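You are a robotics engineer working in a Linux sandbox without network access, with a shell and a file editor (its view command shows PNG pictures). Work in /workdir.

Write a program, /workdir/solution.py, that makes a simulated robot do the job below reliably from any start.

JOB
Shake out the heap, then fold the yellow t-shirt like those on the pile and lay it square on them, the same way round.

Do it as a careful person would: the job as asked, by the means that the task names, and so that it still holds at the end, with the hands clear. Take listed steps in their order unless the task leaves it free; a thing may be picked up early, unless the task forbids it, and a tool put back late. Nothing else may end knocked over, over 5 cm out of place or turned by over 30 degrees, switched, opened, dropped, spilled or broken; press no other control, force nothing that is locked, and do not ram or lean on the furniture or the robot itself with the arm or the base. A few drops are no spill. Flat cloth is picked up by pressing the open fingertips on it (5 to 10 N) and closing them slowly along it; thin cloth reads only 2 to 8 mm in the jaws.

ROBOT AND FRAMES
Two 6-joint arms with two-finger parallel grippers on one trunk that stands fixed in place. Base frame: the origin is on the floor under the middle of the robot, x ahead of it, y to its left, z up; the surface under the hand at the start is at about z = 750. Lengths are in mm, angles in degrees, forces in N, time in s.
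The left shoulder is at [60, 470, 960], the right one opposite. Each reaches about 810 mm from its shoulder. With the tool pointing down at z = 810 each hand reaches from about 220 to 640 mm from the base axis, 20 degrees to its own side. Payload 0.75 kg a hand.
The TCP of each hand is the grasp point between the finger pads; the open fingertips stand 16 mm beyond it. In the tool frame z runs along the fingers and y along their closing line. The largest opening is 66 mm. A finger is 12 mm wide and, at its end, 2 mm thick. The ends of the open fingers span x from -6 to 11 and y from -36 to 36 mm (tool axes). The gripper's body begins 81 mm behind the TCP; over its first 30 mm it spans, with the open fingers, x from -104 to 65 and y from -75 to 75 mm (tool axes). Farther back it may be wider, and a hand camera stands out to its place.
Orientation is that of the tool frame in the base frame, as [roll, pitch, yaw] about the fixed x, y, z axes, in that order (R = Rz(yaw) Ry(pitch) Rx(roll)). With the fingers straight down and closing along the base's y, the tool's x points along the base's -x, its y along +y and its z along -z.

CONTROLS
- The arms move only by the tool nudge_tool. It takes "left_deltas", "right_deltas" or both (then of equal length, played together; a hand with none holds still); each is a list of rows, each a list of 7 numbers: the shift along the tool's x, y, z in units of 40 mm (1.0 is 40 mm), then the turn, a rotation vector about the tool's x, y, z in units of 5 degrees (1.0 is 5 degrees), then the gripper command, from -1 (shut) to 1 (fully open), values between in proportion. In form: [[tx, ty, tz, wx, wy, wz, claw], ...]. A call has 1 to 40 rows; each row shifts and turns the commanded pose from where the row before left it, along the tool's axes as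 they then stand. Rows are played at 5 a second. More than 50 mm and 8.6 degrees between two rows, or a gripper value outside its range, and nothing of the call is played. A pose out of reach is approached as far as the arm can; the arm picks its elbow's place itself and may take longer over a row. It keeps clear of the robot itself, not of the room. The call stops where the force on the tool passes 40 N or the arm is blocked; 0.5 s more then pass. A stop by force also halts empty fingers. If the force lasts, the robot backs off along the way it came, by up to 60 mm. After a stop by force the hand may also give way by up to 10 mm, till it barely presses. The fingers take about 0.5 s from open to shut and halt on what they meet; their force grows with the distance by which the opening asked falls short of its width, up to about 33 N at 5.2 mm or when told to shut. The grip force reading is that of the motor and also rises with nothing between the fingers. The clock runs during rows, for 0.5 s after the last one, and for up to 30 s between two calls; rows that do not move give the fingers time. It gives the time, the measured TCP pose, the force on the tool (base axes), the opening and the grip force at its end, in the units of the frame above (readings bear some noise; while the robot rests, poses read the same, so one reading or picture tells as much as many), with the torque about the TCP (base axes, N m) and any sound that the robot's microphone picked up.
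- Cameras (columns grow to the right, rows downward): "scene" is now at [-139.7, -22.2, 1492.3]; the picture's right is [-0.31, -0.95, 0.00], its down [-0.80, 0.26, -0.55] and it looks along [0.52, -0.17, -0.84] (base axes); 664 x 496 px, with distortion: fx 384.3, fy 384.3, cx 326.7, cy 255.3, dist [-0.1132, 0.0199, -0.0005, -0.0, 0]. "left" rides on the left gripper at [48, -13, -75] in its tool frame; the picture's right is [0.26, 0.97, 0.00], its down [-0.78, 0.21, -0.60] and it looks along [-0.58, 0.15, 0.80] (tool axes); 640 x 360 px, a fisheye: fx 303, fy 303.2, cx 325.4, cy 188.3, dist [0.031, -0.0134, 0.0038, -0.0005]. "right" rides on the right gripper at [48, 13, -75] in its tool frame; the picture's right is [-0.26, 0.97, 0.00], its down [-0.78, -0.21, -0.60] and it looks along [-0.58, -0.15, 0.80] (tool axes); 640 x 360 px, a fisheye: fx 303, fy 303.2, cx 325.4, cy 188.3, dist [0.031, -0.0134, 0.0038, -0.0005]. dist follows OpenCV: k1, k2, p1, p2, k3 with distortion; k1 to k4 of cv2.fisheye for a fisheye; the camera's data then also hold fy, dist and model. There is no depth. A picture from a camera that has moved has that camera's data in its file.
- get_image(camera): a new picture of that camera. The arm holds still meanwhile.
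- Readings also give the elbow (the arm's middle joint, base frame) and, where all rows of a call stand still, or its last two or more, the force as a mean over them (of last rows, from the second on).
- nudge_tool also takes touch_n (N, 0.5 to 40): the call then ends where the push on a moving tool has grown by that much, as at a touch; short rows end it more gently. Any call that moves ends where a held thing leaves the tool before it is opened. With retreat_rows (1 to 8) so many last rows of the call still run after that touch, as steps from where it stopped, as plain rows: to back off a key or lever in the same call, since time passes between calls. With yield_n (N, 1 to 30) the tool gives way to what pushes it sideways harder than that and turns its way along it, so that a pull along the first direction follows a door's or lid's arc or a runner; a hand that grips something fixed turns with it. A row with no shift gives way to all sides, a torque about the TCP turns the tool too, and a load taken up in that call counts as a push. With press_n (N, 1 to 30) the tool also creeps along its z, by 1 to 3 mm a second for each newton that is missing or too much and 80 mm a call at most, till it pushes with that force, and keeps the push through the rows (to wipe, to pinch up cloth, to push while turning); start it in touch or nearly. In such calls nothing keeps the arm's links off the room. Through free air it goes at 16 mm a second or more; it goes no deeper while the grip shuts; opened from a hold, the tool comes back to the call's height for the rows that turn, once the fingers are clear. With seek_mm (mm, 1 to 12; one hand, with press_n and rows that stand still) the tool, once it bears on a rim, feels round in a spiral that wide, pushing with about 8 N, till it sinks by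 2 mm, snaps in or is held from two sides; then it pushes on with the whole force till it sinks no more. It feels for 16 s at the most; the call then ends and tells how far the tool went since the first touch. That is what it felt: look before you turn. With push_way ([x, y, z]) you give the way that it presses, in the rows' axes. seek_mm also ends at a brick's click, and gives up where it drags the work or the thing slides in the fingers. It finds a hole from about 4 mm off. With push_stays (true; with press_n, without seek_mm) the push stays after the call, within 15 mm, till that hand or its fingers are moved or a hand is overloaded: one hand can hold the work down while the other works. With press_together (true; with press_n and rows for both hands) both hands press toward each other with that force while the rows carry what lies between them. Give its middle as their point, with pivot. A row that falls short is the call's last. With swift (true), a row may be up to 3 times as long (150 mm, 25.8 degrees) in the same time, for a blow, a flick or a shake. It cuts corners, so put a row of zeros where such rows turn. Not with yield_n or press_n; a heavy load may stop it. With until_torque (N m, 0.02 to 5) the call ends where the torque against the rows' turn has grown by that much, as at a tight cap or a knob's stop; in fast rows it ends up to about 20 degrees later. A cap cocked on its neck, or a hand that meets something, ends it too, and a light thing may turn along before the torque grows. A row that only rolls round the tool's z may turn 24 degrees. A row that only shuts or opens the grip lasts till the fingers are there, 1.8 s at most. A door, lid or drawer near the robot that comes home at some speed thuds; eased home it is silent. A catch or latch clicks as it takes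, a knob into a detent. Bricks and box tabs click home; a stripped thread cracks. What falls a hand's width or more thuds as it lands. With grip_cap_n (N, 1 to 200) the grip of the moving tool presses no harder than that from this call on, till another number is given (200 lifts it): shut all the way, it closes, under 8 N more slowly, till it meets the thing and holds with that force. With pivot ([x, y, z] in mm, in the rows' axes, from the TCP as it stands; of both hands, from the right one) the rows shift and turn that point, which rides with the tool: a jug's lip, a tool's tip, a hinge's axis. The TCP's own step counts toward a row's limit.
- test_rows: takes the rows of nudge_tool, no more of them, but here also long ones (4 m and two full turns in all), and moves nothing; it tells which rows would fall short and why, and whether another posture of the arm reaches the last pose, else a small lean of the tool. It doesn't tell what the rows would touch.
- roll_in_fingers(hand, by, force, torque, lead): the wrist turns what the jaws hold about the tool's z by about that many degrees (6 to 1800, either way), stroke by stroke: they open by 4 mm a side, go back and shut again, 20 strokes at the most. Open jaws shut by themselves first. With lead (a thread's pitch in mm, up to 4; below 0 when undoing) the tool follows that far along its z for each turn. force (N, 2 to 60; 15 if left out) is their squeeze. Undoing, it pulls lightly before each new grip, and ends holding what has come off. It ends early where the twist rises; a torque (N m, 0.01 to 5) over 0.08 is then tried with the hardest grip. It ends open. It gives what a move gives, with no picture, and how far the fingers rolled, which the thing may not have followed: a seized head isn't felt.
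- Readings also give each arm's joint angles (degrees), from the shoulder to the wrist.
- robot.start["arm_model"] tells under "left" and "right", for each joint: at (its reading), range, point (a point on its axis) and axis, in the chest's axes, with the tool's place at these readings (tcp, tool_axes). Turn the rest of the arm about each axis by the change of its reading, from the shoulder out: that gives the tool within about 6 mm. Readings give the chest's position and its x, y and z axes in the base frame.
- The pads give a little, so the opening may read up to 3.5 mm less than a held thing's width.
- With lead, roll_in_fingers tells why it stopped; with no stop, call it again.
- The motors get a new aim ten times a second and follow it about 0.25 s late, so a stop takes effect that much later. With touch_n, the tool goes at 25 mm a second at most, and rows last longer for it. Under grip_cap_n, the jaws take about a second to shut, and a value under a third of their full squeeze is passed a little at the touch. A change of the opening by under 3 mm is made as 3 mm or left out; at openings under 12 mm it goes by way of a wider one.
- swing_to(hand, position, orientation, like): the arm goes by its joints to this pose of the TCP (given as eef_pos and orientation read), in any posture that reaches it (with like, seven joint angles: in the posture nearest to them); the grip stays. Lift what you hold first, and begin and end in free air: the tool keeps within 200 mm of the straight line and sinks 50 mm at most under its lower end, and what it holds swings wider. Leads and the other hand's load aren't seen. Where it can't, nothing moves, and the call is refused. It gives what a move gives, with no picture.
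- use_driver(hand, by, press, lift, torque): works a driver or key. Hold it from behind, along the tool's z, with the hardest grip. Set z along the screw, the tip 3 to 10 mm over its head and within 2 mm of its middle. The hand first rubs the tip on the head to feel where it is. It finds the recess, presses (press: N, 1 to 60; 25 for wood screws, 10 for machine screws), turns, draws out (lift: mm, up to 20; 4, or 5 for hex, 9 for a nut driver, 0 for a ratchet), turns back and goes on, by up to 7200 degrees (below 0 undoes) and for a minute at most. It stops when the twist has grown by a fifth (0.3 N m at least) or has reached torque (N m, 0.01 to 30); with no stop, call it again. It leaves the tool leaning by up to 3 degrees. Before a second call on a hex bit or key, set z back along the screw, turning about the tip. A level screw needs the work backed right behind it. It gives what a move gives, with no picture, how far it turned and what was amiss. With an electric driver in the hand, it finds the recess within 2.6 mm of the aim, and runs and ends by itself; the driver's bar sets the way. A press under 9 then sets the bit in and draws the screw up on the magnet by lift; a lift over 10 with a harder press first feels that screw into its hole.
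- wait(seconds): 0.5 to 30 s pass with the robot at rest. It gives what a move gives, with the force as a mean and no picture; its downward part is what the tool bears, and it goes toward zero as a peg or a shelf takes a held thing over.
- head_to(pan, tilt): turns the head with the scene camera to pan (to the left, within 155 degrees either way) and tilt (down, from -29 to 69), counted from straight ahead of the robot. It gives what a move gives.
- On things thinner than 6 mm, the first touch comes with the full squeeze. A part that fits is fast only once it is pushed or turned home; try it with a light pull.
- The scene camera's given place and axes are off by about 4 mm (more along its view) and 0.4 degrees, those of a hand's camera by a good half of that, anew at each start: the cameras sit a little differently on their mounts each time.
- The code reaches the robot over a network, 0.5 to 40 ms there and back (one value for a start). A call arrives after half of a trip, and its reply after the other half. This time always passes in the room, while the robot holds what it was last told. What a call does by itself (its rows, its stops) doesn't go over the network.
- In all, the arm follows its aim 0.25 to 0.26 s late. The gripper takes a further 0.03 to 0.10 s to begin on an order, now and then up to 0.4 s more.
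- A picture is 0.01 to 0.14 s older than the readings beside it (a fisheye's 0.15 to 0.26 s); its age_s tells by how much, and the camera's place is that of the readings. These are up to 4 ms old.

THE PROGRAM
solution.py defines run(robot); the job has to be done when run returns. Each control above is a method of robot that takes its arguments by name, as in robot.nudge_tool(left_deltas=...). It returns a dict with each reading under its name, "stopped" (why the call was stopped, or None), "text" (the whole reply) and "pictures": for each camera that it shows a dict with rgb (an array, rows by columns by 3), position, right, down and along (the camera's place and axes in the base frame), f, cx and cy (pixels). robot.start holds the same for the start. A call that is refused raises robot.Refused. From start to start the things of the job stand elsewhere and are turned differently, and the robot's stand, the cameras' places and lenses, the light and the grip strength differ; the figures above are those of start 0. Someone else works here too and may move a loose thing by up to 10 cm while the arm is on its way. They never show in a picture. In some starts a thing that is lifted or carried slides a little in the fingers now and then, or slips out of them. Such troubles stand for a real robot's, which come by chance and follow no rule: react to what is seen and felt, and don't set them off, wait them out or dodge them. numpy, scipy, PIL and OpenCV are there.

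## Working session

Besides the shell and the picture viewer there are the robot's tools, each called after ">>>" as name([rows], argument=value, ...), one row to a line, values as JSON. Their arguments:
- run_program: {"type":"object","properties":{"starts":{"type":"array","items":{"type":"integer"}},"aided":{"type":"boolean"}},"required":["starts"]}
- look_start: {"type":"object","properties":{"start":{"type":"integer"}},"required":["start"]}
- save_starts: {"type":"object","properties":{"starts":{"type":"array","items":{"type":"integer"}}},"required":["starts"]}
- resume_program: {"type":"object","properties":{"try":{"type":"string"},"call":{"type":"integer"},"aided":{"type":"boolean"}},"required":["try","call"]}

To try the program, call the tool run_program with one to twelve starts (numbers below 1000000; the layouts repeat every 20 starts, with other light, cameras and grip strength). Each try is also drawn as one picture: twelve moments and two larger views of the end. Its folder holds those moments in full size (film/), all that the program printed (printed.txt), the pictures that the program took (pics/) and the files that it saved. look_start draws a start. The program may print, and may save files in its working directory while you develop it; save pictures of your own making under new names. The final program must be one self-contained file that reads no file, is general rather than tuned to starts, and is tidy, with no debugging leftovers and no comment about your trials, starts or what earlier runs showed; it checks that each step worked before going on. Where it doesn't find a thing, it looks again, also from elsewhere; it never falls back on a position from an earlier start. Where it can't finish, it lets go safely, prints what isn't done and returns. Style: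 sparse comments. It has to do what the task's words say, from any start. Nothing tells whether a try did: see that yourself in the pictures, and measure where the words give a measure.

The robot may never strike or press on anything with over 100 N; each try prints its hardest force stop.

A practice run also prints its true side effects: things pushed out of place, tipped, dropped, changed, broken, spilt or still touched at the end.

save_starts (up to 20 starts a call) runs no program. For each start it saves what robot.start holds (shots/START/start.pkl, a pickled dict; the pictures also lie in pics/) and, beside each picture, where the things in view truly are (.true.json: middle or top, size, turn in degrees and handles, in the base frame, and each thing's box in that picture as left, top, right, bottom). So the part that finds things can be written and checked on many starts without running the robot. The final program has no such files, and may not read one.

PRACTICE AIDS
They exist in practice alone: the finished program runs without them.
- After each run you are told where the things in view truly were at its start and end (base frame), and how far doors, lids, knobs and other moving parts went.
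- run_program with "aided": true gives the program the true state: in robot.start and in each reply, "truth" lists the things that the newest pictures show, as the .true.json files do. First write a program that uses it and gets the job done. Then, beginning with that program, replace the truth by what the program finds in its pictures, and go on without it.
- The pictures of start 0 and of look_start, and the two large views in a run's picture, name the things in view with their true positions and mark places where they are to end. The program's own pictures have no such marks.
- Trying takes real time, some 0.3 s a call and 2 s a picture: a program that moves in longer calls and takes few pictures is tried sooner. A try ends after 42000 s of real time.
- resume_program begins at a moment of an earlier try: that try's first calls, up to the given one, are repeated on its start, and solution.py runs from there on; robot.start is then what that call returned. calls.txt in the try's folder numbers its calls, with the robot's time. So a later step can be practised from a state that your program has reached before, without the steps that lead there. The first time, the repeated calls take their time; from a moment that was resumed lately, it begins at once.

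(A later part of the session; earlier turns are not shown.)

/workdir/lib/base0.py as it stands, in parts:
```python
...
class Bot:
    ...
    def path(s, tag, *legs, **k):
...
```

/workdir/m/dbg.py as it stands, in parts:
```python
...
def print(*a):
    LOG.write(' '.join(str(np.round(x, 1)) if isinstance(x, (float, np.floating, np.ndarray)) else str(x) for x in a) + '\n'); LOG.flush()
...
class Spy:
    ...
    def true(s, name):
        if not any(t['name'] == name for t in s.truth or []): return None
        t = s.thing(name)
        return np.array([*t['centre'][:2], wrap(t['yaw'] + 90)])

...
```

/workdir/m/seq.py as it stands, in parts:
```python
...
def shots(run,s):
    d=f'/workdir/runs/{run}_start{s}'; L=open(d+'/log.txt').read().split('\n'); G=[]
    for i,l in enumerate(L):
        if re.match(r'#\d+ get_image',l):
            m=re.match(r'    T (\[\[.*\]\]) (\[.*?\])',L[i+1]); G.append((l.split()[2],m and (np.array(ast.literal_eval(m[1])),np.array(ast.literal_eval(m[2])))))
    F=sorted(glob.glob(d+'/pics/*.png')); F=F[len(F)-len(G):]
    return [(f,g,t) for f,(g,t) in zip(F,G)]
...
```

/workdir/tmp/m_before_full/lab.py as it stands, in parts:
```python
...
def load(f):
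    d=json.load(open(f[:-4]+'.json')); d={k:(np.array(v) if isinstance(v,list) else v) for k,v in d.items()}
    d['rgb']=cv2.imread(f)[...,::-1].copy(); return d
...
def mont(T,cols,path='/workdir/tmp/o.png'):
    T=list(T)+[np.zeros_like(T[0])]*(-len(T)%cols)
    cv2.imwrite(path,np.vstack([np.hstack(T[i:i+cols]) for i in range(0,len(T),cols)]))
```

```bash
cd /workdir; cat m/c_push.py; cat m/r_fold.py; cat m/dbg.py; cat m/res.py; cat m/seq.py
```

```text
# ---------------------------------------------------------------- sliding the board

RIM = np.array([(x, y) for x in (-1, -.5, 0, .5, 1) for y in (-1, -.5, 0, .5, 1) if max(abs(x), abs(y)) == 1]) * BOARD
FINGERS = np.array([(-24., -36), (-24, 0), (-24, 36)])
WAYS = [('right', 14), ('right', 0), ('right', 25), ('right', 38), ('left', 14), ('left', 38), ('left', 48)]


def compose(p, d):
    return np.concatenate([placed(p, d[..., None, :2])[..., 0, :], p[..., 2:] + d[..., 2:]], -1)


def stroke_table():
    """Contact points with their edge's normal, and the board's motion every 10 mm, in the board's frame."""
    contacts, motions = [], []
    for edge in range(4):
        e, n = axes(90 * edge)
        for along in np.linspace(-80, 80, 11):
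            a = np.degrees(-along / 20000) * 10 * np.arange(28)
            contacts.append([*(along * n - BOARD[edge % 2] * e), 90 * edge])
            motions.append(np.column_stack([np.cumsum([[0, 0], *turned(10 * e, (a[1:] + a[:-1]) / 2)], 0), a]))
    return np.array(contacts)[:, None], np.array(motions)


CONTACTS, MOTIONS = stroke_table()


def clearance(mask):
    d = ndi.distance_transform_edt(mask == 0) * RES if mask.any() else np.full(mask.shape, 999.)

    def at(xy):
        c = np.round(to_px(xy)).astype(int)
        return d[c[..., 1].clip(0, d.shape[0] - 1), c[..., 0].clip(0, d.shape[1] - 1)]
    return at


def can_push(h, K, pitch):
    w = K[..., :2] - turned(np.array([WRIST * np.sin(np.radians(pitch)), 0]), K[..., 2]) - SHOULDER[h][:2]
    z = TABLE + WRIST * np.cos(np.radians(pitch)) - SHOULDER[h][2]
    d = np.sqrt((w ** 2).sum(-1) + z * z)
    ahead = np.cos(np.radians(K[..., 2]))
    clear = K[..., 0] - (24 + 2.6 * pitch) * ahead > 226 + 30 * (1 - abs(ahead))
    return clear & (d < 575) & (d > 208) & (np.arcsin(z / d) + np.arccos(np.minimum(d / 606, 1)) > .24)


def strokes_from(pose, off_cloth, on_table):
    """The board's and the hand's poses along every stroke, and which of WAYS can go that far (-1: none)."""
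    Q = compose(pose, MOTIONS)
    K = compose(Q, CONTACTS)
    rim, fingers = placed(Q, RIM), placed(K[:, :1], FINGERS)
    ok = (off_cloth(fingers).min(-1) > 14) & (on_table(fingers).min(-1) > 6)
    for room, least in ((off_cloth(rim), 10), (on_table(rim), 20), (rim[..., 0], 200)):
        ok = ok & (room.min(-1) >= min(room[0, 0].min(), least))
    way = np.full(ok.shape, -1)
    for i, (h, pitch) in reversed(list(enumerate(WAYS))):
        way[np.logical_and.accumulate(ok & can_push(h, K, pitch), 1)] = i
    return Q, K, way


def plan_stroke(pose, cost, *room):
    """The next stroke toward a cheaper pose, looking two strokes ahead, or None."""
    Q, K, way = strokes_from(pose, *room)
    now = np.where(way >= 0, cost(Q), np.inf)
    now[:, 0] = np.inf
    value = now.copy()
    for i, j in np.argwhere(now[:, ::2] < np.inf) * [1, 2] if now.min() > 15 else []:
        Q2, _, way2 = strokes_from(Q[i, j], *room)
        value[i, j] = min(now[i, j], cost(Q2[way2 >= 0]).min(initial=np.inf) + 15 + .04 * now[i, j])
    i, j = np.unravel_index(np.argmin(value), value.shape)
    return (K[i, :j + 1], *WAYS[way[i, j]]) if value[i, j] < cost(pose) - 6 else None


def stroke(arms, K, h, pitch):
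    """Pushes the board's edge with both fingertips along the poses K."""
    off = abs(wrap(K[0, 2] - radial(h, K[0])))
    flip, away = rot([0, 0, 1], 180 * (off > 95)), off < 60

    def at(k, back, z):
        pose = v3(k[:2] - back * dirv(k[2]), z), tool(k[2], pitch) @ flip, 66
        return {h: fit(h, *pose)} if z > 900 else {h: pose, 'step': 46 if z > 770 else 25}
    z = 752
    arms.move(at(K[0], 24, 930), at(K[0], 24, 790), {}, at(K[0], 24, z - 6 * away), touching=True)
    if away:  # fingertips that are pushed away from the shoulder jam if they touch the table
        z = arms.pose(h)[0][2] + 6
        arms.move(at(K[0], 24, z + 10), at(K[0], 24, z))
        z -= arms.lag(h)[2]
    arms.move(*[at(k, 5, z) for k in [*K[:-1:2], K[-1]]], {}, touching=True)
    behind = -arms.lag(h)[:2] @ dirv(K[-1, 2])
    if behind > 4:
        arms.move(at(K[-1], 5 - min(behind, 20), z), touching=True)
    arms.move({h: by(v3(-22 * dirv(K[-1, 2]), 8))}, {h: by(v3(-10 * dirv(K[-1, 2]), 170))})
    arms.park()


def miss(Q, goal):
    return np.hypot(np.linalg.norm(Q[..., :2] - goal[:2], axis=-1), 1.5 * (Q[..., 2] - goal[2]))


def stretch_of_left(Q):
    """How far the left hand has to reach to lay the shirt on a board."""
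    return distance('left', placed(Q, np.array([[140., 70], [-20, 70]]))).max(-1)


def awkwardness(Q):
    """How far a board is from where both hands can lay the shirt on it."""
    return 1.5 * (np.maximum(stretch_of_left(Q) - 766, 0) + np.maximum(386 - Q[..., 0], 0)
                  + np.maximum(Q[..., 2] - 24, 0))


def collar(C, origin, a):
    u, v = local(C, origin, a)
    near = v[u < u.min() + 16]
    return origin + (u.min() + 8) * dirv(a) + (near.max() + near.min()) / 2 * dirv(a + 90)


class Job2(Job):
    def upright(self, h, a, p):
        pitches = np.array([tool(a, t) for t in range(41)])
        return pitches[reachable(h, v3(p, 770), pitches).argmax()]

    def to_board(self, p):
        return (abs(np.array(local(p, self.board[:2], self.board[2]))) - BOARD).max()

    def carry(self, origin, a, grips, align=True):
        """grips: hand -> (side, u, grip, end, height, du, lean)"""
        arms, (e, n) = self.arms, axes(a)
        print('carry', {h: np.round(g[:6]).tolist() for h, g in grips.items()})
        start = {h: origin + g[1] * e + g[0] * g[2] * n for h, g in grips.items()}
        turn = {h: self.upright(h, a, origin + (g[1] + g[5]) * e + g[0] * g[3] * n) if g[0] == SIDE[h]
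                else outward(h, v3(start[h], 742))[1] for h, g in grips.items()}
        targets = {h: (start[h], turn[h]) for h in grips}
        if align:
            targets = self.line_up(targets, 32)
        else:
            self.hover(targets, 32, 60)
        G = self.take(targets, {h: -g[0] * n for h, g in grips.items()}, 32)

        def at(h, f, rise, z):
            s, u, grip, end, height, du, lean = grips[h]
            p = v3(G[h] + f * (s * (end - grip) * n + du * e), z + rise * height)
            return fit(h, p, targets[h][1]) if lean is None else outward(h, p, lean)
        arms.move(*[dict({h: at(h, *point) for h in grips}, step=30)
                    for point in ((.12, .6, 752), (.4, 1, 755), (.7, .95, 755), (1, 0, 768))])
        self.still_held(grips)
        arms.picture()
        arms.move(each(by(opening=22), grips),
                  {h: by(v3(-28 * g[0] * n, 5)) if g[0] == SIDE[h] and len({g[0] for g in grips.values()}) == 1 else by(v3(-15 * g[0] * n * (g[0] != SIDE[h]), 12)) for h, g in grips.items()},
                  each(by((0, 0, 80)), grips))
        arms.park()

    def measure(self, origin):
        C = self.look(8)
        a = heading(origin - collar(C, origin, self.a))
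        u, v = local(C, origin, a)
        print('measure', a, self.a, [round(half_width(u, s * v, t)) for t in (-35, -120, -215, -310, -385) for s in (1, -1)])
        return a, u, v

    def hem_grip(self, s, u, v, c=69):
        g = half_width(u, s * v, -35) - 4
        return s, -30, g, 2 * c + 18 - (g - 16), min(.85 * (g - 16 - c), 62), 8, None

    def both(self, origin, var):
        for far in ('right', 'left'):
            s, near = SIDE[far], other(far)
            a, u, v = self.measure(origin); e, n = axes(a)
            g = min(half_width(u, s * v, -310) - 12, 214)
            while g > 150 and (distance(near, origin - 310 * e + s * g * n) > 728 or self.to_board(origin - 310 * e + s * g * n) < 14):
                g -= 2
            if var == 'A': sleeve = s, -310, g, 2 * 92 - g + 30, .85 * (g - 92), 0, 38
            if var == 'B': sleeve = s, -310, g, 2 * 92 - g + 45, .9 * (g - 92), 0, 22
            if var == 'F': g = min(g, 190); sleeve = s, -310, g, g - 145, 62, 0, 22
            if var == 'E':
                tip = (s * v)[(u < -250) & (u > -380)].max()
                g = half_width(u, s * v, -235) - 10; sleeve = s, -235, g, 2 * 88 - g + 10, .85 * (g - 88), 0, 30
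            self.carry(origin, a, {far: self.hem_grip(s, u, v), near: sleeve})
            if var == 'E':
                _, u, v = self.measure(origin)
                on = (u < -250) & (u > -385); k = np.argmax(np.where(on, s * v, 0))
                if s * v[k] > 98:
                    g = s * v[k] - 8
                    self.carry(origin, a, {far: (s, u[k], g, 2 * 92 - tip + 40, .8 * (tip - 110), 0, None)})

    def singly(self, origin, var):
        def sleeve(h):
            s = SIDE[h]
            a, u, v = self.measure(origin); e, n = axes(a)
            g = half_width(u, s * v, -315) - 8
            while g > 150 and self.to_board(origin - 315 * e + s * g * n) < 24:
                g -= 2
            self.carry(origin, a, {h: (s, -315, g, 2 * 90 + 18 - (g - 16), .85 * (g - 16 - 90), 0 if var == 'D' else 20, None)})
        def hem(hands):
            a, u, v = self.measure(origin)
            self.carry(origin, a, {h: self.hem_grip(SIDE[h], u, v, 74 if len(hands) == 2 else 69) for h in hands})
        if var == 'D':
            sleeve('right'); sleeve('left'); hem(HANDS)
        else:
            sleeve('right'); hem(['right']); sleeve('left'); hem(['left'])


def run(robot):
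    robot = Spy(robot)
    job = Job2(robot); t = robot.true('shirt board')
    V = {(400, -417): 'A', (457, -375): 'B', (419, -434): 'D', (455, -352): 'E', (435, -306): 'G', (371, -382): 'F',
         (382, -352): 'B', (423, -391): 'A', (470, -339): 'D', (382, -438): 'G', (484, -300): 'A', (401, -466): 'E'}
    var = V[min(V, key=lambda p: np.linalg.norm(t[:2] - p))]; print('variant', var)
    try:
        robot.head_to(pan=0, tilt=50); job.arms.park()
        origin, job.a = job.spread()
        (job.singly if var in 'DG' else job.both)(origin, var)
        a, _, _ = job.measure(origin)
        job.fold_half(a); job.measure2 = job.look(24)
    except (Trouble, robot.Refused) as trouble:
        print('Not done:', trouble); print(traceback.format_exc()); job.arms.picture()

# ---------------------------------------------------------------- development only
import time, sys, traceback
LOG = open('log.txt', 'w')
def print(*a):
    LOG.write(' '.join(str(np.round(x, 1)) if isinstance(x, (float, np.floating, np.ndarray)) else str(x) for x in a) + '\n'); LOG.flush()
KNOWN = ('clock', 'left_', 'right_', 'chest', 'head pan', 'left joints allow', 'right joints allow')
class Spy:
    def __init__(s, robot):
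        s.r = robot; s.start = robot.start; s.Refused = robot.Refused; s.n = 0; s.truth = robot.start.get('truth'); s.arms = None
    def __getattr__(s, name):
        def call(**k):
            f = sys._getframe(1); tags = []
            while f and f.f_code.co_name != 'run':
                if f.f_code.co_name not in ('move', 'picture', '<dictcomp>', '<listcomp>', 'call'): tags.append(f.f_code.co_name)
                if isinstance(f.f_locals.get('self'), Arms): s.arms = f.f_locals['self']
                f = f.f_back
            t = time.time(); r = getattr(s.r, name)(**k); s.n += name != 'get_image' or 1
            if r.get('truth') and (name != 'get_image' or k['camera'] == 'scene'): s.truth = r['truth']
            print(f'#{s.n}', name, '<'.join(tags[:3]) + ('.' + k['camera'][0] if name == 'get_image' else ''), 'dt %.0f' % (time.time() - t), time.strftime('%H:%M'), 'clock', r.get('clock'), 'stop', r.get('stopped'))
            for l in r['text'].split('\n'):
                if not l.startswith(KNOWN) and l != 'taken': print('    TEXT', l)
            for h in HANDS:
                if h + '_deltas' not in k and k.get('hand') != h or 'left_eef_pos' not in r: continue
                R = Rot.from_euler('xyz', r[h + '_orientation'], degrees=True).as_matrix(); p = r[h + '_eef_pos'] + TIP * R[:, 2]
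                print('   ', h[0], p.round().astype(int).tolist(), 'lag', (p - s.arms.aim[h][0]).round().astype(int).tolist(), 'F', np.round(r[h + '_contact_force']).astype(int).tolist(), 'w', r[h + '_gripper_width'], 'q', np.round(r[h + '_joint angles'][4:]).astype(int).tolist())
            if name == 'get_image' and k['camera'] == 'scene':
                for t in r.get('truth', []) or []:
                    if t.get('name') == 't-shirt': print('    T', np.array(t['own_corners'], int).tolist(), t['neck'], t['lies_open'], t['top_z'])
            return r
        return call
    def thing(s, name):
        return max((t for t in s.truth if t['name'] == name), key=lambda t: t['centre'][2])
    def true(s, name):
        if not any(t['name'] == name for t in s.truth or []): return None
        t = s.thing(name)
        return np.array([*t['centre'][:2], wrap(t['yaw'] + 90)])

def inspect(job):
    arms = job.arms; b = job.board
    for s in (-1, 1):
        p = v3(b[:2] + s * 70 * dirv(b[2] + 90) + 30 * dirv(b[2]), 990)
        arms.move({'right': outward('right', p, 0, 66)}, swift=True); arms.picture('right')
    arms.park(); arms.picture()
"""python3 m/res.py RUN : top views of the end state on the pile"""
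import sys,re; sys.path.insert(0,'/workdir/m')
from lab import *
n=lib('a_base','b_vis','b2_board'); T=[]
def top(pic,z,c,a,half=(150,130),k=1.2,box=(114.5,94.5)):
    e,nn=n['axes'](a); U,V=np.meshgrid(np.arange(half[0],-half[0],-1/k),np.arange(half[1],-half[1],-1/k),indexing='ij')
    im=n['sample'](pic,np.array(c)+U[...,None]*e+V[...,None]*nn,z)[...,::-1].astype(np.uint8).copy()
    for d,col in ((0,(0,0,255)),(25,(255,0,0))):
        cv2.rectangle(im,(int(k*(half[1]-box[1]-d)),int(k*(half[0]-box[0]-d))),(int(k*(half[1]+box[1]+d)),int(k*(half[0]+box[0]+d))),col,1)
    return im
for d in sorted(sum([glob.glob(f'/workdir/runs/{r}_start*') for r in sys.argv[1:]],[]),key=lambda d:(d.split('/')[-1][:3],int(d.split('start')[-1]))):
    L=open(d+'/log.txt').read()
    if 'inspect' not in L: continue
    S=sorted(glob.glob(d+'/pics/*scene.png')); R=sorted(glob.glob(d+'/pics/*right.png'))
    b=np.array(re.findall(r'^board \[(.*?)\]',L,re.M)[-1].split(),float)
    im=top(load(S[-1]),815,b[:2],b[2]); cv2.putText(im,d.split('/')[-1],(5,15),0,.5,(255,0,0),2)
    raw=[cv2.resize(cv2.imread(f)[:300,100:560],(276,180)) for f in R[-2:]]
    T.append(np.hstack([im,np.vstack(raw)]))
mont(T,3)
"""python3 m/seq.py RUN starts tags : top views of scene pictures with true marks"""
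import sys,re,ast; sys.path.insert(0,'/workdir/m')
from lab import *
n=lib('a_base','b_vis')
def shots(run,s):
    d=f'/workdir/runs/{run}_start{s}'; L=open(d+'/log.txt').read().split('\n'); G=[]
    for i,l in enumerate(L):
        if re.match(r'#\d+ get_image',l):
            m=re.match(r'    T (\[\[.*\]\]) (\[.*?\])',L[i+1]); G.append((l.split()[2],m and (np.array(ast.literal_eval(m[1])),np.array(ast.literal_eval(m[2])))))
    F=sorted(glob.glob(d+'/pics/*.png')); F=F[len(F)-len(G):]
    return [(f,g,t) for f,(g,t) in zip(F,G)]
def view(f,t,z,x=(700,190),y=(270,-270),k=.8):
    U,V=np.meshgrid(np.arange(x[0],x[1],-1/k),np.arange(y[0],y[1],-1/k),indexing='ij')
    im=n['sample'](load(f),np.dstack([U,V]),z)[...,::-1].astype(np.uint8).copy()
    if t:
        for p,c in [(q,(0,0,255)) for q in t[0]]+[(t[1],(255,0,0))]:
            cv2.circle(im,(int((y[0]-p[1])*k),int((x[0]-p[0])*k)),3,c,-1)
    return im
if __name__=='__main__':
    run=sys.argv[1]; T=[]; specs=[a.split(':') for a in sys.argv[3:]]
    for s in sys.argv[2].split(','):
        S=shots(run,s)
        for tag,k,z,*w in specs:
            m=[q for q in S if re.search(tag,q[1]) and q[1].endswith('.s')]
            w=int(w[0]) if w else 270
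            im=view(m[int(k)][0],m[int(k)][2],int(z),y=(w,-w)) if -len(m)<=int(k)<len(m) else np.zeros((408,int(w*1.6),3),np.uint8)
            cv2.putText(im,s,(4,14),0,.5,(255,0,0),2); T.append(im)
    per=len(specs); rows=[np.hstack(T[i:i+per]) for i in range(0,len(T),per)]
    mont(rows,max(1,2100//rows[0].shape[1]))
```

```bash
cd /workdir; python3 m/res.py 029; cp tmp/o.png tmp/r029.png; cat m/lab.py; ls runs/029_start2 runs/029_start2/film; cat runs/029_start2/printed.txt | tail -20
```

```text
import sys,json,glob,cv2,pickle,numpy as np
def lib(*parts):
    ns={}; exec(''.join(open(f'/workdir/m/{p}.py').read() for p in parts),ns); return ns
def load(f):
    d=json.load(open(f[:-4]+'.json')); d={k:(np.array(v) if isinstance(v,list) else v) for k,v in d.items()}
    d['rgb']=cv2.imread(f)[...,::-1].copy(); return d
def truth(s,name):
    T=json.load(open(glob.glob(f'/workdir/shots/{s}/pics/*scene*.true.json')[0]))
    T=T if isinstance(T,list) else T['things']
    t=[t for t in T if t['name']==name]
    return max(t,key=lambda t:t['centre'][2]) if t else None
def mont(T,cols,path='/workdir/tmp/o.png'):
    T=list(T)+[np.zeros_like(T[0])]*(-len(T)%cols)
    cv2.imwrite(path,np.vstack([np.hstack(T[i:i+cols]) for i in range(0,len(T),cols)]))
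runs/029_start2:
calls.txt
film
film.png
log.txt
pics
printed.txt
solution.py

runs/029_start2/film:
00_0s.png
01_23s.png
02_40s.png
03_53s.png
04_73s.png
05_93s.png
06_107s.png
07_115s.png
08_133s.png
09_159s.png
10_171s.png
11_185s.png
```

View /workdir/tmp/r029.png

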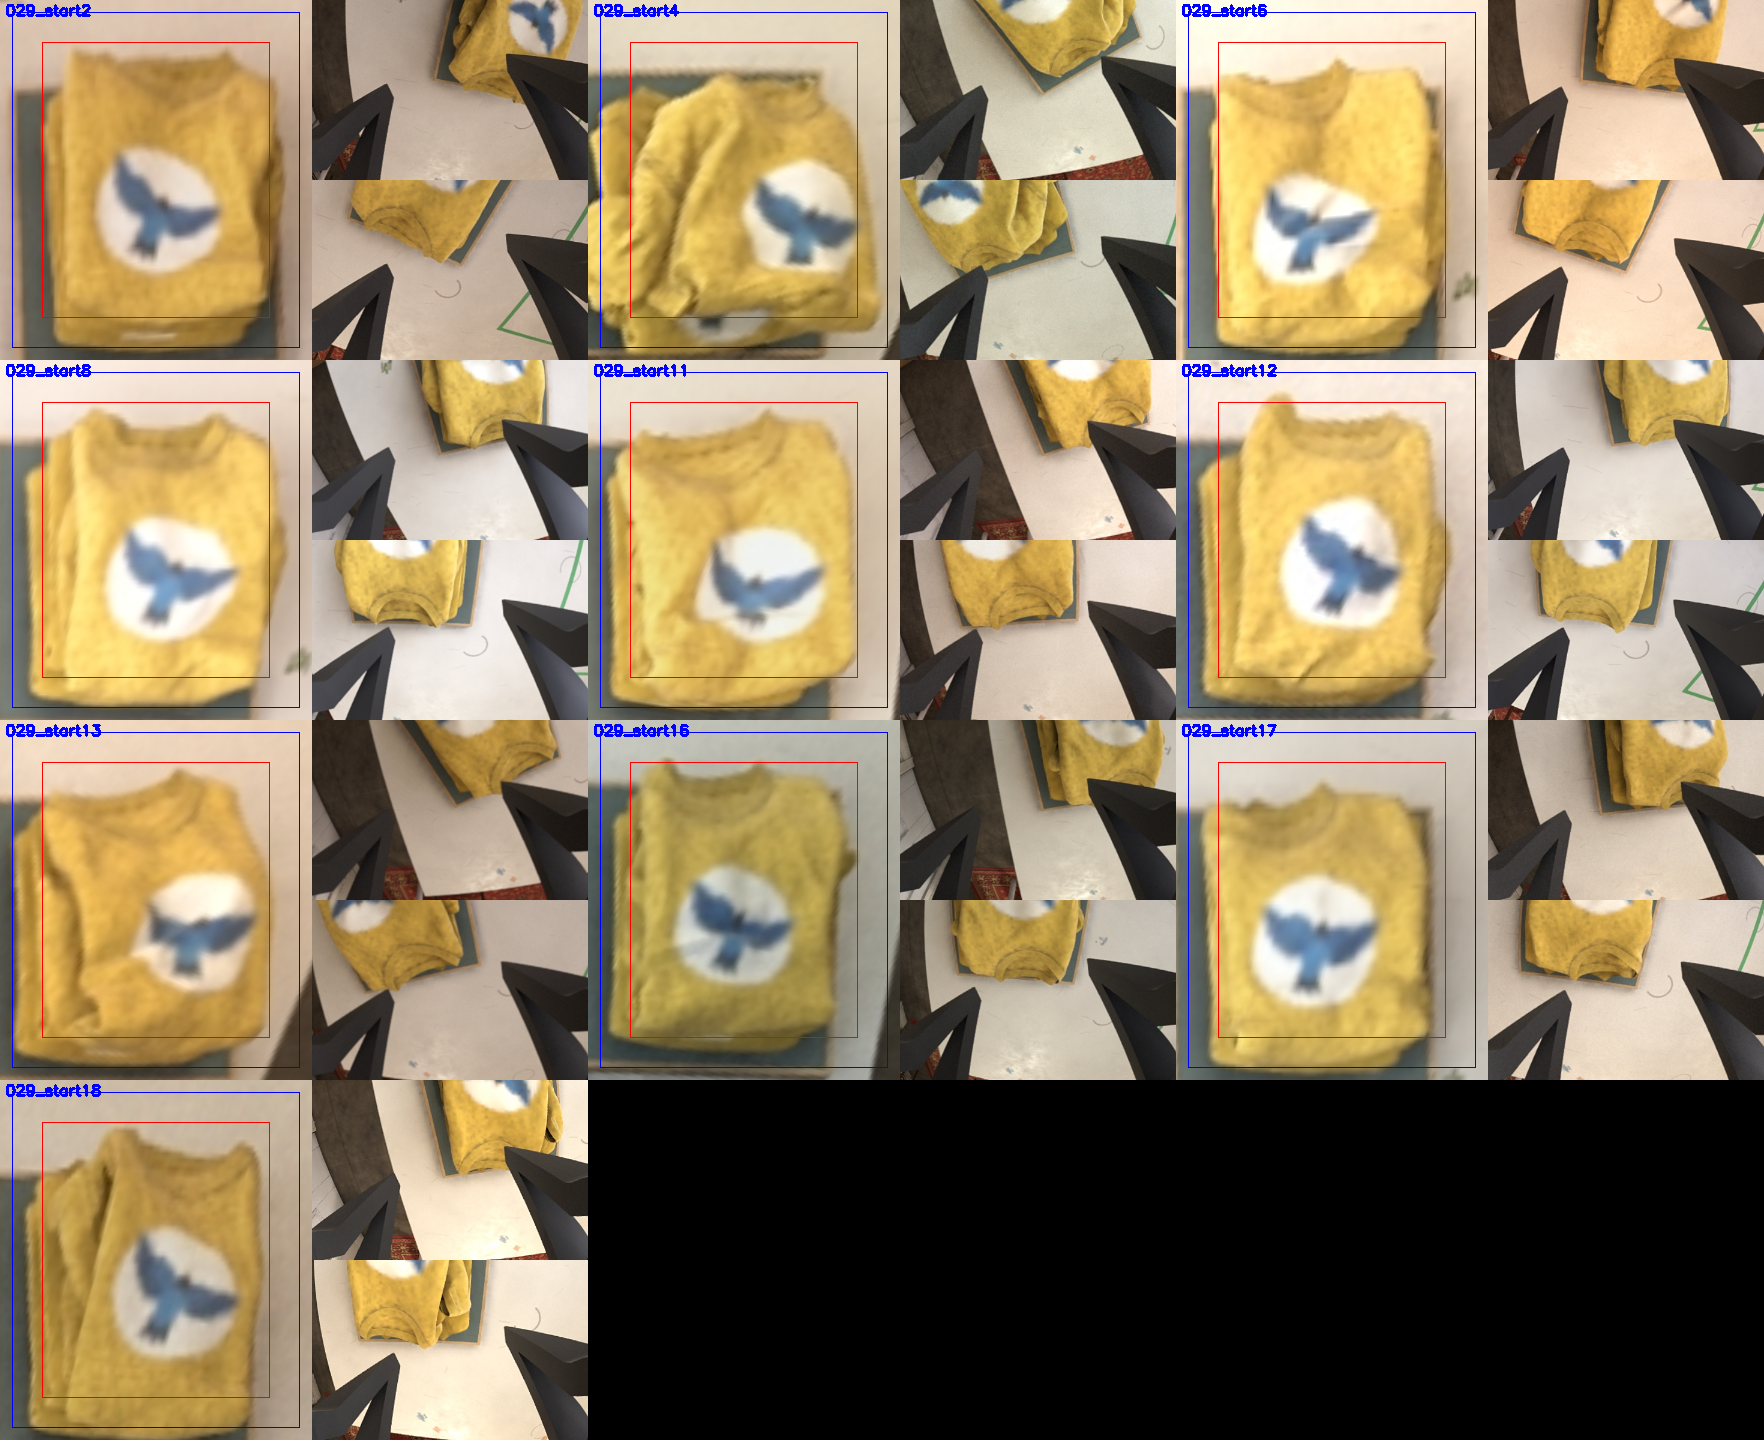

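```bash
cd /workdir; cat > m/raw.py <<'E'
"""python3 m/raw.py RUN starts tag:k[:cam] ... : crops of raw pictures"""
import sys; sys.path.insert(0,'/workdir/m')
from seq import *
run=sys.argv[1]; T=[]; specs=[a.split(':') for a in sys.argv[3:]]
for s in sys.argv[2].split(','):
    S=shots(run,s)
    for tag,k,*c in specs:
        cam=c[0] if c else 's'
        m=[q for q in S if re.search(tag,q[1]) and q[1].endswith('.'+cam)]
        if -len(m)<=int(k)<len(m):
            im=cv2.imread(m[int(k)][0]); im=cv2.resize(im[110:410,230:600],(444,360)) if cam=='s' else cv2.resize(im[:,98:542],(444,360))
        else: im=np.zeros((360,444,3),np.uint8)
        cv2.putText(im,s,(4,14),0,.5,(255,0,0),2); T.append(im)
per=len(specs); rows=[np.hstack(T[i:i+per]) for i in range(0,len(T),per)]
mont(rows,max(1,1800//rows[0].shape[1]))
E
python3 m/raw.py 029 2,4,6,11,13,18 turn_onto_pile:0 turn_onto_pile:1; grep -n -A75 "^packet" runs/029_start13/log.txt | cut -c1-170
```

```text
283:packet [408.9  -7. ] 2.1 top -118.2 end 114.2 [84, 86, 87, 84, 87, 97, 87, 87]
284-#101 nudge_tool hover<line_up<turn_onto_pile dt 5 13:25 clock 129.0 stop None
285-    l [490, 92, 836] lag [-2, 2, -6] F [2, -1, 3] w 62.4 q [31, 52, -72]
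286-    r [497, -94, 840] lag [-1, -3, -5] F [2, 1, 3] w 62.4 q [21, 62, -66]
287-#102 get_image line_up<turn_onto_pile<do.l dt 2 13:25 clock None stop None
288-   align left [ 8.   5.2  1.2 -2.7  1.8  1.3]
289-#103 get_image line_up<turn_onto_pile<do.r dt 1 13:25 clock None stop None
290-   align right [ 7.   0.9  1.7  4.1  1.1 -2.3]
291-#104 nudge_tool pinch<take<turn_onto_pile dt 16 13:26 clock 130.4 stop None
292-    l [479, 61, 755] lag [-6, 5, -5] F [-13, 10, 12] w 61.6 q [30, 48, -69]
293-    r [486, -74, 755] lag [-5, -4, -5] F [-11, -8, 7] w 62.9 q [19, 60, -63]
294-#105 nudge_tool press<pinch<take dt 19 13:26 clock 131.1 stop None
295-    r [487, -73, 755] lag [-3, -2, -2] F [-9, -8, 10] w 62.9 q [19, 60, -63]
296-#106 nudge_tool pinch<take<turn_onto_pile dt 58 13:27 clock 133.2 stop stopped in row 4 (right hand): the held thing left the tool; the commanded pose is now the meas
297-    TEXT stopped in row 4 (right hand): the held thing left the tool; the commanded pose is now the measured one
298-    l [482, 59, 753] lag [-2, 3, -2] F [-2, 1, 2] w 14.1 q [31, 48, -69]
299-    r [488, -68, 756] lag [-2, 2, 3] F [2, 0, 2] w 16.1 q [19, 60, -63]
300-#107 nudge_tool pinch<take<turn_onto_pile dt 30 13:27 clock 134.5 stop None
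301-    l [486, 57, 754] lag [1, 2, -2] F [0, 1, 0] w 14.8 q [31, 47, -70]
302-    r [489, -68, 756] lag [-1, 2, 3] F [1, 1, 3] w 16.0 q [19, 60, -63]
303-#108 nudge_tool press<pinch<take dt 20 13:28 clock 135.2 stop None
304-    l [488, 56, 755] lag [5, -1, 6] F [3, -2, 2] w 14.8 q [31, 47, -70]
305-    r [491, -67, 756] lag [2, 5, 9] F [3, 3, 5] w 16.0 q [20, 59, -64]
306-#109 nudge_tool press<pinch<take dt 19 13:28 clock 135.9 stop None
307-    l [489, 55, 754] lag [7, -3, 12] F [3, -1, 6] w 14.8 q [32, 46, -71]
308-    r [491, -66, 755] lag [4, 7, 13] F [5, 4, 9] w 16.1 q [20, 58, -64]
309-#110 nudge_tool press<pinch<take dt 18 13:28 clock 136.6 stop None
310-    l [489, 54, 754] lag [8, -5, 15] F [3, -1, 8] w 15.0 q [32, 45, -71]
311-#111 nudge_tool pinch<take<turn_onto_pile dt 29 13:29 clock 137.6 stop None
312-    l [489, 53, 754] lag [7, -6, 18] F [-3, 3, 13] w 6.9 q [33, 45, -72]
313-    r [493, -66, 755] lag [5, 7, 15] F [5, 4, 10] w 8.3 q [20, 58, -64]
314-#112 nudge_tool pinch<take<turn_onto_pile dt 19 13:29 clock 138.3 stop None
315-    l [489, 53, 754] lag [7, -6, 16] F [-3, 3, 10] w 6.9 q [33, 45, -72]
316-    r [493, -66, 755] lag [5, 7, 13] F [4, 4, 9] w 8.3 q [20, 58, -64]
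317-#113 nudge_tool turn_onto_pile<do dt 84 13:30 clock 141.4 stop None
318-    l [361, 55, 1043] lag [-1, 2, -11] F [0, 1, -5] w 6.6 q [20, 68, -46]
319-    r [367, -78, 1044] lag [-1, -1, -10] F [-1, -1, -5] w 7.8 q [16, 79, -48]
320-#114 nudge_tool turn_onto_pile<do dt 65 13:32 clock 144.5 stop None
321-    l [542, -147, 1031] lag [-2, -1, 5] F [-3, 1, 1] w 6.2 q [30, 22, -47]
322-    r [586, -263, 1031] lag [-2, 4, 5] F [-7, -1, -1] w 7.6 q [18, 97, -94]
323-#115 get_image turn_onto_pile<do.s dt 1 13:32 clock None stop None
324-    T [[541, -176, 880], [564, -273, 892], [581, -288, 926], [549, -156, 976]] [575.0, -190.0, 844.0] 0.1 1063.0
325-#116 nudge_tool turn_onto_pile<do dt 71 13:33 clock 147.3 stop None
326-    l [360, -212, 827] lag [4, 0, 3] F [-1, 3, 3] w 6.3 q [-28, 40, 14]
327-    r [402, -327, 831] lag [1, 7, 7] F [2, 3, 5] w 7.6 q [64, 32, -163]
328-#117 get_image turn_onto_pile<do.s dt 2 13:33 clock None stop None
329-    T [[461, -190, 811], [483, -281, 805], [491, -314, 814], [397, -210, 820]] [533.0, -199.0, 805.0] 0.2 859.0
330-#118 get_image turn_onto_pile<do.l dt 2 13:33 clock None stop None
331-#119 get_image turn_onto_pile<do.r dt 1 13:33 clock None stop None
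332-#120 nudge_tool turn_onto_pile<do dt 173 13:36 clock 159.1 stop None
333-    l [301, -232, 883] lag [1, 0, -17] F [8, -22, -2] w 26.3 q [2, 41, 0]
334-    r [340, -354, 895] lag [-4, 0, -5] F [-1, -2, -4] w 25.8 q [25, 64, -115]
335-#121 swing_to park<turn_onto_pile<do dt 9 13:36 clock 161.5 stop None
336-    l [292, 500, 1027] lag [-8, 732, 127] F [7, 0, 3] w 26.3 q [0, 88, -17]
337-#122 swing_to park<turn_onto_pile<do dt 2 13:36 clock 163.5 stop None
338-    r [287, -498, 1022] lag [-57, -144, 122] F [0, 2, -4] w 25.8 q [0, 88, -18]
339-#123 nudge_tool park<turn_onto_pile<do dt 2 13:36 clock 165.2 stop None
340-    l [291, 499, 1026] lag [1, -1, -4] F [0, 1, 1] w 46.3 q [0, 88, -17]
341-    r [287, -498, 1022] lag [-3, 2, -8] F [1, 0, 0] w 45.6 q [0, 87, -18]
342-#124 get_image survey<slide_board<push_back.s dt 1 13:36 clock None stop None
343-    T [[448, -189, 810], [480, -282, 806], [487, -314, 815], [384, -212, 825]] [522.0, -197.0, 805.0] 0.3 851.0
344-board [ 448.  -245.    19.5] true [ 437. -249.   19.]
345-goal [ 482. -334.   23.] plan (array([ 393., -137.,  290.]), array([ 422., -235.,  294.]), ('right', 14))
346-#125 nudge_tool stroke<slide_board<push_back dt 25 13:36 clock 171.3 stop None
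347-    r [415, -218, 753] lag [-5, 12, 1] F [4, 10, 10] w 63.8 q [-17, 52, -62]
348-#126 nudge_tool stroke<slide_board<push_back dt 16 13:37 clock 172.0 stop None
349-    r [421, -230, 753] lag [-4, 13, 1] F [3, 8, 9] w 63.8 q [-17, 51, -64]
350-#127 nudge_tool stroke<slide_board<push_back dt 9 13:37 clock 173.8 stop None
351-    r [404, -210, 912] lag [-3, -6, -18] F [0, -2, -5] w 65.9 q [-13, 80, -67]
352-#128 nudge_tool park<stroke<slide_board dt 2 13:37 clock 175.6 stop None
353-    l [292, 499, 1026] lag [2, -1, -4] F [0, -1, 0] w 46.3 q [0, 87, -17]
354-    r [291, -502, 1027] lag [1, -2, -3] F [6, 0, 2] w 46.1 q [0, 88, -18]
355-#129 get_image survey<slide_board<push_back.s dt 2 13:37 clock None stop None
356-    T [[481, -278, 809], [518, -369, 806], [527, -401, 815], [418, -306, 825]] [555.0, -282.0, 805.0] 0.3 851.0
357-board [ 485.  -334.    23.5] true [ 473. -339.   23.]
358-#130 nudge_tool inspect dt 2 13:37 clock 176.8 stop None
```

View /workdir/tmp/o.png

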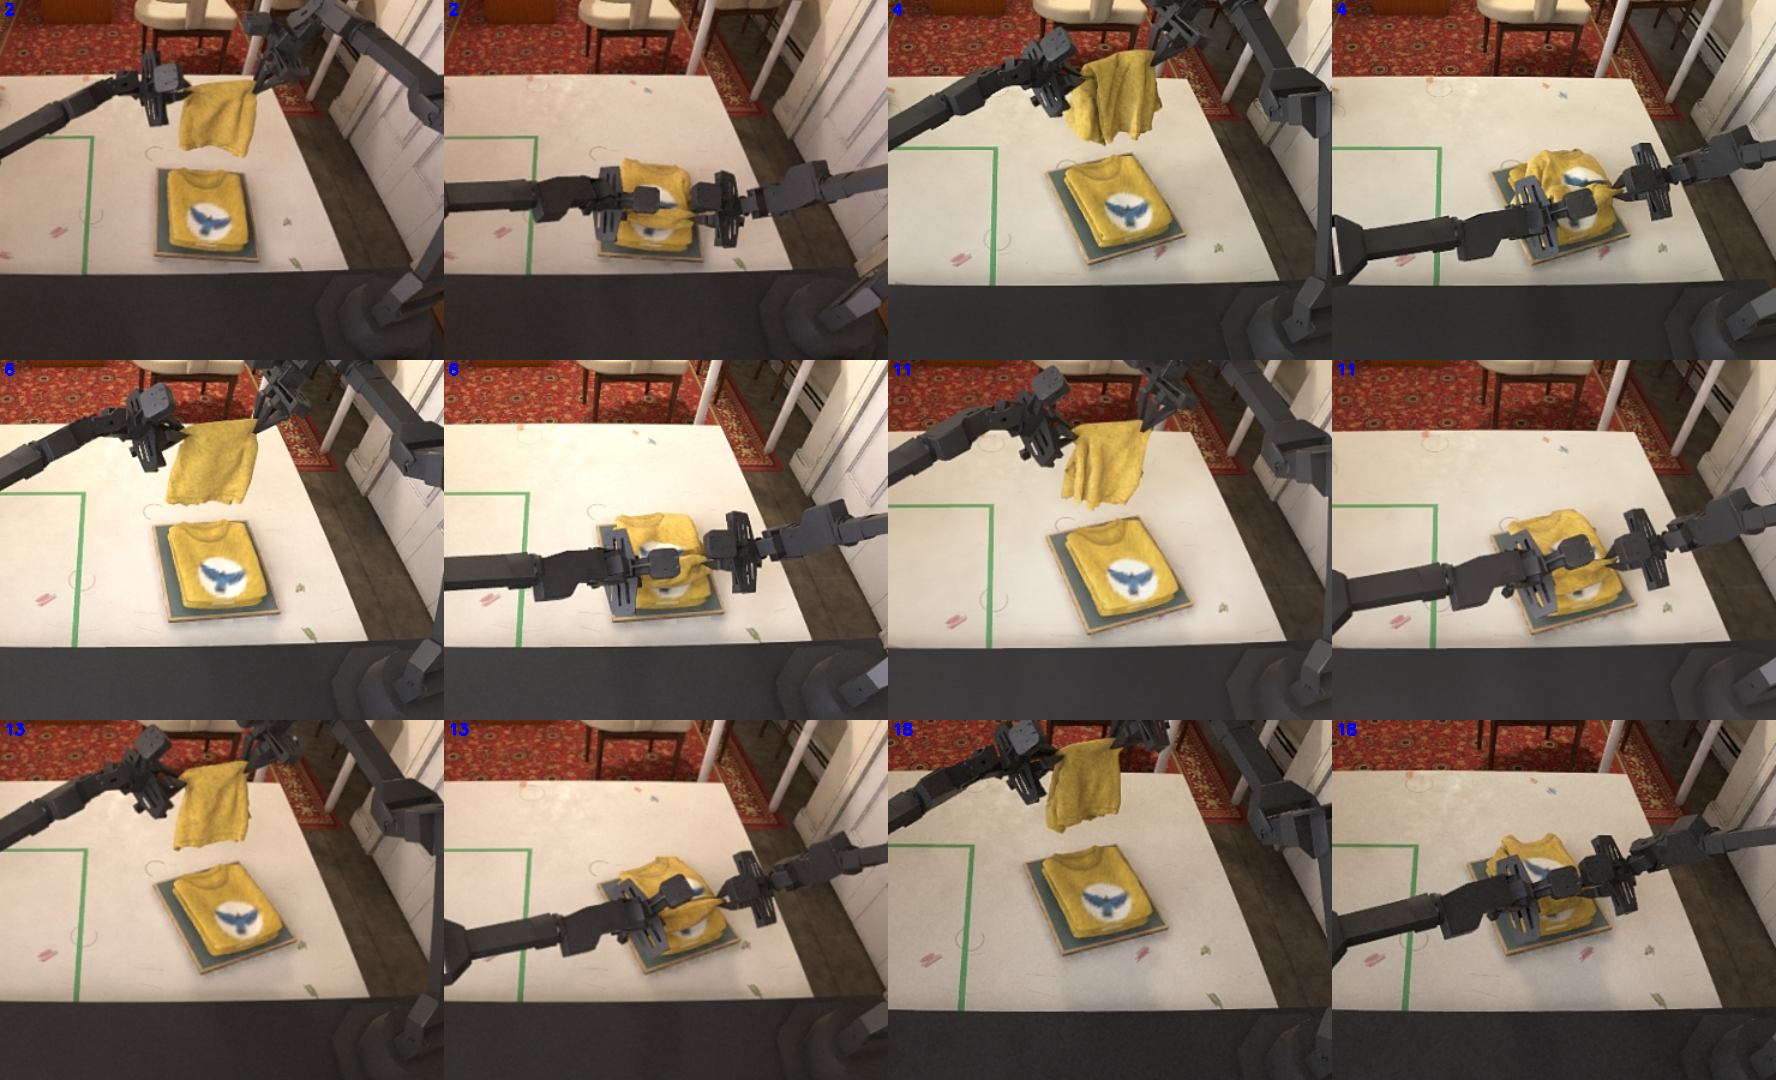

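```bash
cd /workdir; cat m/sk.py; python3 m/sk.py 029 2>&1 | tail -15; python3 - <<'E'
import json,glob
T=json.load(open(glob.glob('/workdir/shots/3/pics/*scene*.true.json')[0]))
T=T if isinstance(T,list) else T['things']
for t in T: print({k:v for k,v in t.items() if k!='box'})
E
```

```text
import sys,re,glob; sys.path.insert(0,'/workdir/m')
from lab import *
n=lib('a_base'); turned,dirv,wrap=n['turned'],n['dirv'],n['wrap']
A=lambda s:np.array(re.findall(r'-?\d+\.?\d*',s),float)
for r in sys.argv[1:]:
  for d in sorted(glob.glob(f'/workdir/runs/{r}*'),key=lambda d:int(d.split('start')[-1])):
    print(d.split('/')[-1]); pend=None
    L=open(d+'/log.txt').read().split('\n')
    for i,l in enumerate(L):
        if l.startswith('board ['):
            b=A(l.split('true')[0])
            if pend:
                b0,g,k0,k1,w=pend; da=k1[2]-k0[2]; p=np.r_[k1[:2]+turned(b0[:2]-k0[:2],da),b0[2]+da]
                e=dirv(k0[2]); loc=turned(k0[:2]-b0[:2],-k0[2]); mv=turned(k1[:2]-k0[:2],-k0[2]); err=turned(b[:2]-p[:2],-k0[2])
                print('   ',b0.round(),'goal',g.round(),'pred',p.round(),'got',b.round(),'| push',round(k0[2]),'off',loc[1].round(),'move',mv.round(),'err',err.round(),round(b[2]-p[2]),w)
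                pend=None
        m=re.match(r'goal (\[.*?\]) plan \(array\((.*?)\), array\((.*?)\), (.*)',l+L[i+1] if i+1<len(L) and not L[i+1].startswith('#') else l)
        if m: pend=b,A(m[1]),A(m[2]),A(m[3]),m[4][:14]
029_start16
    [ 490. -355.  -14.] goal [ 490. -355.  -14.] pred [ 392. -332.  -10.] got [ 383. -343.   -6.] | push 166 off -15.0 move [102.  -8.] err [ 6. 13.] 4 ('right', 0))
    [ 383. -343.   -6.] goal [ 490. -355.  -14.] pred [ 384. -242.    6.] got [ 371. -256.   10.] | push 84 off -47.0 move [114. -16.] err [-15.  11.] 4 ('right', 14))
    [ 371. -257.   10.] goal [ 490. -355.  -14.] pred [ 383. -356.    5.] got [ 391. -355.   11.] | push 280 off 16.0 move [101.   5.] err [0. 8.] 6 ('right', 14))
029_start17
    [ 413. -327.    3.] goal [ 413. -327.    3.] pred [ 402. -248.   14.] got [ 405. -253.   11.] | push 93 off -48.0 move [ 90. -15.] err [-5. -3.] -3 ('right', 14))
    [ 406. -252.   12.] goal [ 413. -327.    3.] pred [ 413. -321.    2.] got [ 416. -323.    0.] | push 282 off 49.0 move [79. 13.] err [2. 2.] -2 ('right', 14))
029_start18
    [ 510. -326.  -18.] goal [ 510. -326.  -18.] pred [ 506. -345.  -12.] got [ 499. -346.  -12.] | push 252 off -81.0 move [27. -8.] err [ 3. -6.] 0 ('right', 14))
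    [ 499. -346.  -12.] goal [ 510. -326.  -18.] pred [ 491. -187.   17.] got [ 500. -199.   15.] | push 78 off -64.0 move [200. -10.] err [-10. -11.] -2 ('right', 14))
    [ 500. -199.   15.] goal [ 510. -326.  -18.] pred [ 493. -181.   19.] got [ 498. -194.   16.] | push 105 off -64.0 move [24. -6.] err [-14.  -1.] -4 ('right', 14))
    [ 498. -194.   16.] goal [ 510. -326.  -18.] pred [ 496. -183.   16.] got [ 498. -194.   16.] | push 106 off -63.0 move [12. -4.] err [-11.   1.] 0 ('right', 14))
    [ 498. -194.   16.] goal [ 510. -326.  -18.] pred [ 533. -320.   16.] got [ 529. -315.   17.] | push 286 off 1.0 move [131.  -1.] err [-6. -2.] 2 ('right', 0))
    [ 529. -315.   17.] goal [ 510. -326.  -18.] pred [ 517. -237.    2.] got [ 5.  2. -2.  2. -5. -1.] | push 107 off 64.0 move [99. 18.] err [378. 419.] -4 ('right', 14))
    [ 5.  2. -2.  2. -5. -1.] goal [ 510. -326.  -18.] pred [ -6. -96.   0.] got [ 530. -315.    4.] | push 270 off 509.0 move [71. -5.] err [219. 536.] 4 ('right', 0))
{'name': 't-shirt', 'centre': [410.0, -9.0, 780.0], 'corners': [[324.0, -59.0, 811.0], [521.0, -74.0, 752.0], [480.0, 75.0, 751.0], [323.0, 58.0, 759.0]], 'top_z': 850.0, 'own_corners': [[392.0, -28.0, 762.0], [416.0, -27.0, 751.0], [502.0, -63.0, 751.0], [343.0, 70.0, 766.0]], 'lies_open': 0.21, 'neck': [448.0, 31.0, 752.0]}
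{'name': 'folded t-shirt', 'centre': [420.0, -435.0, 793.0], 'size': [189.0, 229.0, 21.0], 'yaw': -60.0, 'tilt': 0, 'foot_top_z': [783.0, 804.0]}
{'name': 'folded t-shirt', 'centre': [420.0, -437.0, 772.0], 'size': [189.0, 229.0, 21.0], 'yaw': -62.0, 'tilt': 0, 'foot_top_z': [760.0, 784.0]}
{'name': 'shirt board', 'centre': [419.0, -434.0, 756.0], 'size': [240.0, 260.0, 12.0], 'yaw': -61.0, 'tilt': 0, 'foot_top_z': [750.0, 762.0]}
```

```bash
cd /workdir; for s in 0 1 3 9 11 13 15; do grep -h -E "^variant|^carry|^measure|^strip|^top" runs/031_start$s/log.txt | cut -c1-150; done; python3 m/seq.py 031 0,1,9,3,13 measure:0:754 measure:1:756 measure:2:758 'measure:-1:758' 'fold_half|look:-1:765'
```

```text
variant A
measure -3.3 -2.0 [158, 162, 159, 163, 155, 167, 215, 243, 149, 135]
carry {'right': [-1.0, -30.0, 158.0, 14.0, 62.0, 8.0], 'left': [-1.0, -310.0, 214.0, 0.0, 104.0, 0.0]}
measure -3.0 -2.0 [157, 68, 156, 74, 151, 75, 216, 70, 136, 70]
carry {'left': [1.0, -30.0, 153.0, 19.0, 58.0, 8.0], 'right': [1.0, -310.0, 178.0, 36.0, 73.0, 0.0]}
measure -2.2 -2.0 [87, 63, 84, 67, 78, 68, 73, 68, 75, 69]
strip [660.1  13.3] -0.5 [74, 74, 76, 74, 73, 75, 70, 70, 73, 70]
top -362.1 length 230.0
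top -362.1 length 212.6
variant B
measure 0.6 2.0 [153, 157, 156, 162, 155, 163, 190, 238, 144, 141]
carry {'right': [-1.0, -30.0, 153.0, 19.0, 58.0, 8.0], 'left': [-1.0, -310.0, 208.0, 21.0, 104.0, 0.0]}
measure 1.2 2.0 [152, 67, 154, 71, 151, 72, 191, 73, 124, 73]
carry {'left': [1.0, -30.0, 148.0, 24.0, 54.0, 8.0], 'right': [1.0, -310.0, 179.0, 50.0, 78.0, 0.0]}
measure 1.3 2.0 [80, 58, 82, 61, 78, 63, 74, 68, 70, 71]
strip [665.1  24.5] 3.3 [67, 69, 73, 71, 72, 70, 70, 69, 70, 72]
top -370.3 length 232.9
top -370.3 length 213.0
variant D
measure -1.0 -0.2 [155, 159, 158, 161, 156, 165, 189, 238, 160, 152]
carry {'right': [-1.0, -315.0, 234.0, -20.0, 109.0, 0.0]}
measure -0.8 -0.2 [155, 118, 156, 109, 157, 101, 191, 97, 162, 96]
carry {'left': [1.0, -315.0, 185.0, 29.0, 67.0, 0.0]}
measure -0.8 -0.2 [152, 111, 128, 106, 91, 99, 90, 97, 91, 97]
carry {'left': [1.0, -30.0, 148.0, 34.0, 49.0, 8.0], 'right': [-1.0, -30.0, 107.0, 75.0, 14.0, 8.0]}
measure -0.9 -0.2 [93, 95, 100, 100, 93, 99, 89, 99, 88, 98]
strip [659.9   9.2] 0.1 [92, 93, 100, 99, 96, 96, 94, 94, 94, 92]
top -349.6 length 235.7
top -349.6 length 219.8
variant B
measure -2.8 -2.0 [158, 160, 156, 159, 155, 161, 180, 232, 142, 153]
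carry {'right': [-1.0, -30.0, 156.0, 16.0, 61.0, 8.0], 'left': [-1.0, -310.0, 214.0, 15.0, 110.0, 0.0]}
measure -2.4 -2.0 [151, 76, 151, 76, 152, 76, 182, 73, 129, 71]
carry {'left': [1.0, -30.0, 147.0, 25.0, 53.0, 8.0], 'right': [1.0, -310.0, 170.0, 59.0, 70.0, 0.0]}
measure -2.8 -2.0 [71, 73, 75, 75, 71, 75, 79, 74, 76, 71]
strip [650.9  -2.2] -2.5 [69, 71, 75, 73, 73, 74, 75, 72, 77, 70]
top -368.4 length 228.3
top -368.4 length 217.1
variant A
measure -1.9 -1.1 [158, 161, 158, 160, 155, 163, 182, 238, 121, 150]
carry {'right': [-1.0, -30.0, 157.0, 15.0, 61.0, 8.0], 'left': [-1.0, -310.0, 214.0, 0.0, 104.0, 0.0]}
measure -1.4 -1.1 [160, 63, 157, 67, 153, 69, 184, 68, 115, 68]
carry {'left': [1.0, -30.0, 156.0, 16.0, 61.0, 8.0], 'right': [1.0, -310.0, 172.0, 42.0, 68.0, 0.0]}
measure -1.1 -1.1 [79, 64, 82, 67, 78, 65, 72, 68, 85, 70]
strip [654.2  14.8] -0.3 [68, 73, 75, 74, 72, 72, 67, 71, 82, 73]
top -358.2 length 232.0
top -358.2 length 215.9
variant D
measure 2.2 4.1 [154, 154, 153, 163, 155, 164, 186, 229, 139, 156]
carry {'right': [-1.0, -315.0, 224.0, -10.0, 100.0, 0.0]}
measure 2.8 4.1 [151, 147, 152, 136, 155, 99, 190, 99, 139, 99]
carry {'left': [1.0, -315.0, 183.0, 31.0, 65.0, 0.0]}
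measure 2.3 4.1 [148, 143, 110, 134, 99, 99, 95, 100, 92, 100]
carry {'left': [1.0, -30.0, 144.0, 38.0, 46.0, 8.0], 'right': [-1.0, -30.0, 139.0, 43.0, 42.0, 8.0]}
measure 2.3 4.1 [94, 75, 102, 91, 101, 99, 95, 101, 92, 100]
strip [645.1  23.7] 4.7 [85, 82, 97, 96, 98, 100, 97, 97, 98, 95]
top -349.9 length 227.9
top -349.9 length 218.3
variant A
measure -1.5 -0.1 [157, 161, 157, 163, 155, 167, 185, 243, 162, 156]
carry {'right': [-1.0, -30.0, 157.0, 15.0, 61.0, 8.0], 'left': [-1.0, -310.0, 214.0, 0.0, 104.0, 0.0]}
measure -1.4 -0.1 [149, 75, 149, 75, 149, 73, 182, 72, 153, 71]
carry {'left': [1.0, -30.0, 145.0, 27.0, 51.0, 8.0], 'right': [1.0, -310.0, 170.0, 44.0, 67.0, 0.0]}
measure -0.9 -0.1 [64, 83, 68, 80, 69, 75, 68, 71, 72, 70]
strip [652.6  -5.7] -2.5 [72, 75, 74, 74, 73, 71, 68, 70, 71, 71]
top -366.8 length 228.9
top -366.8 length 213.2
```

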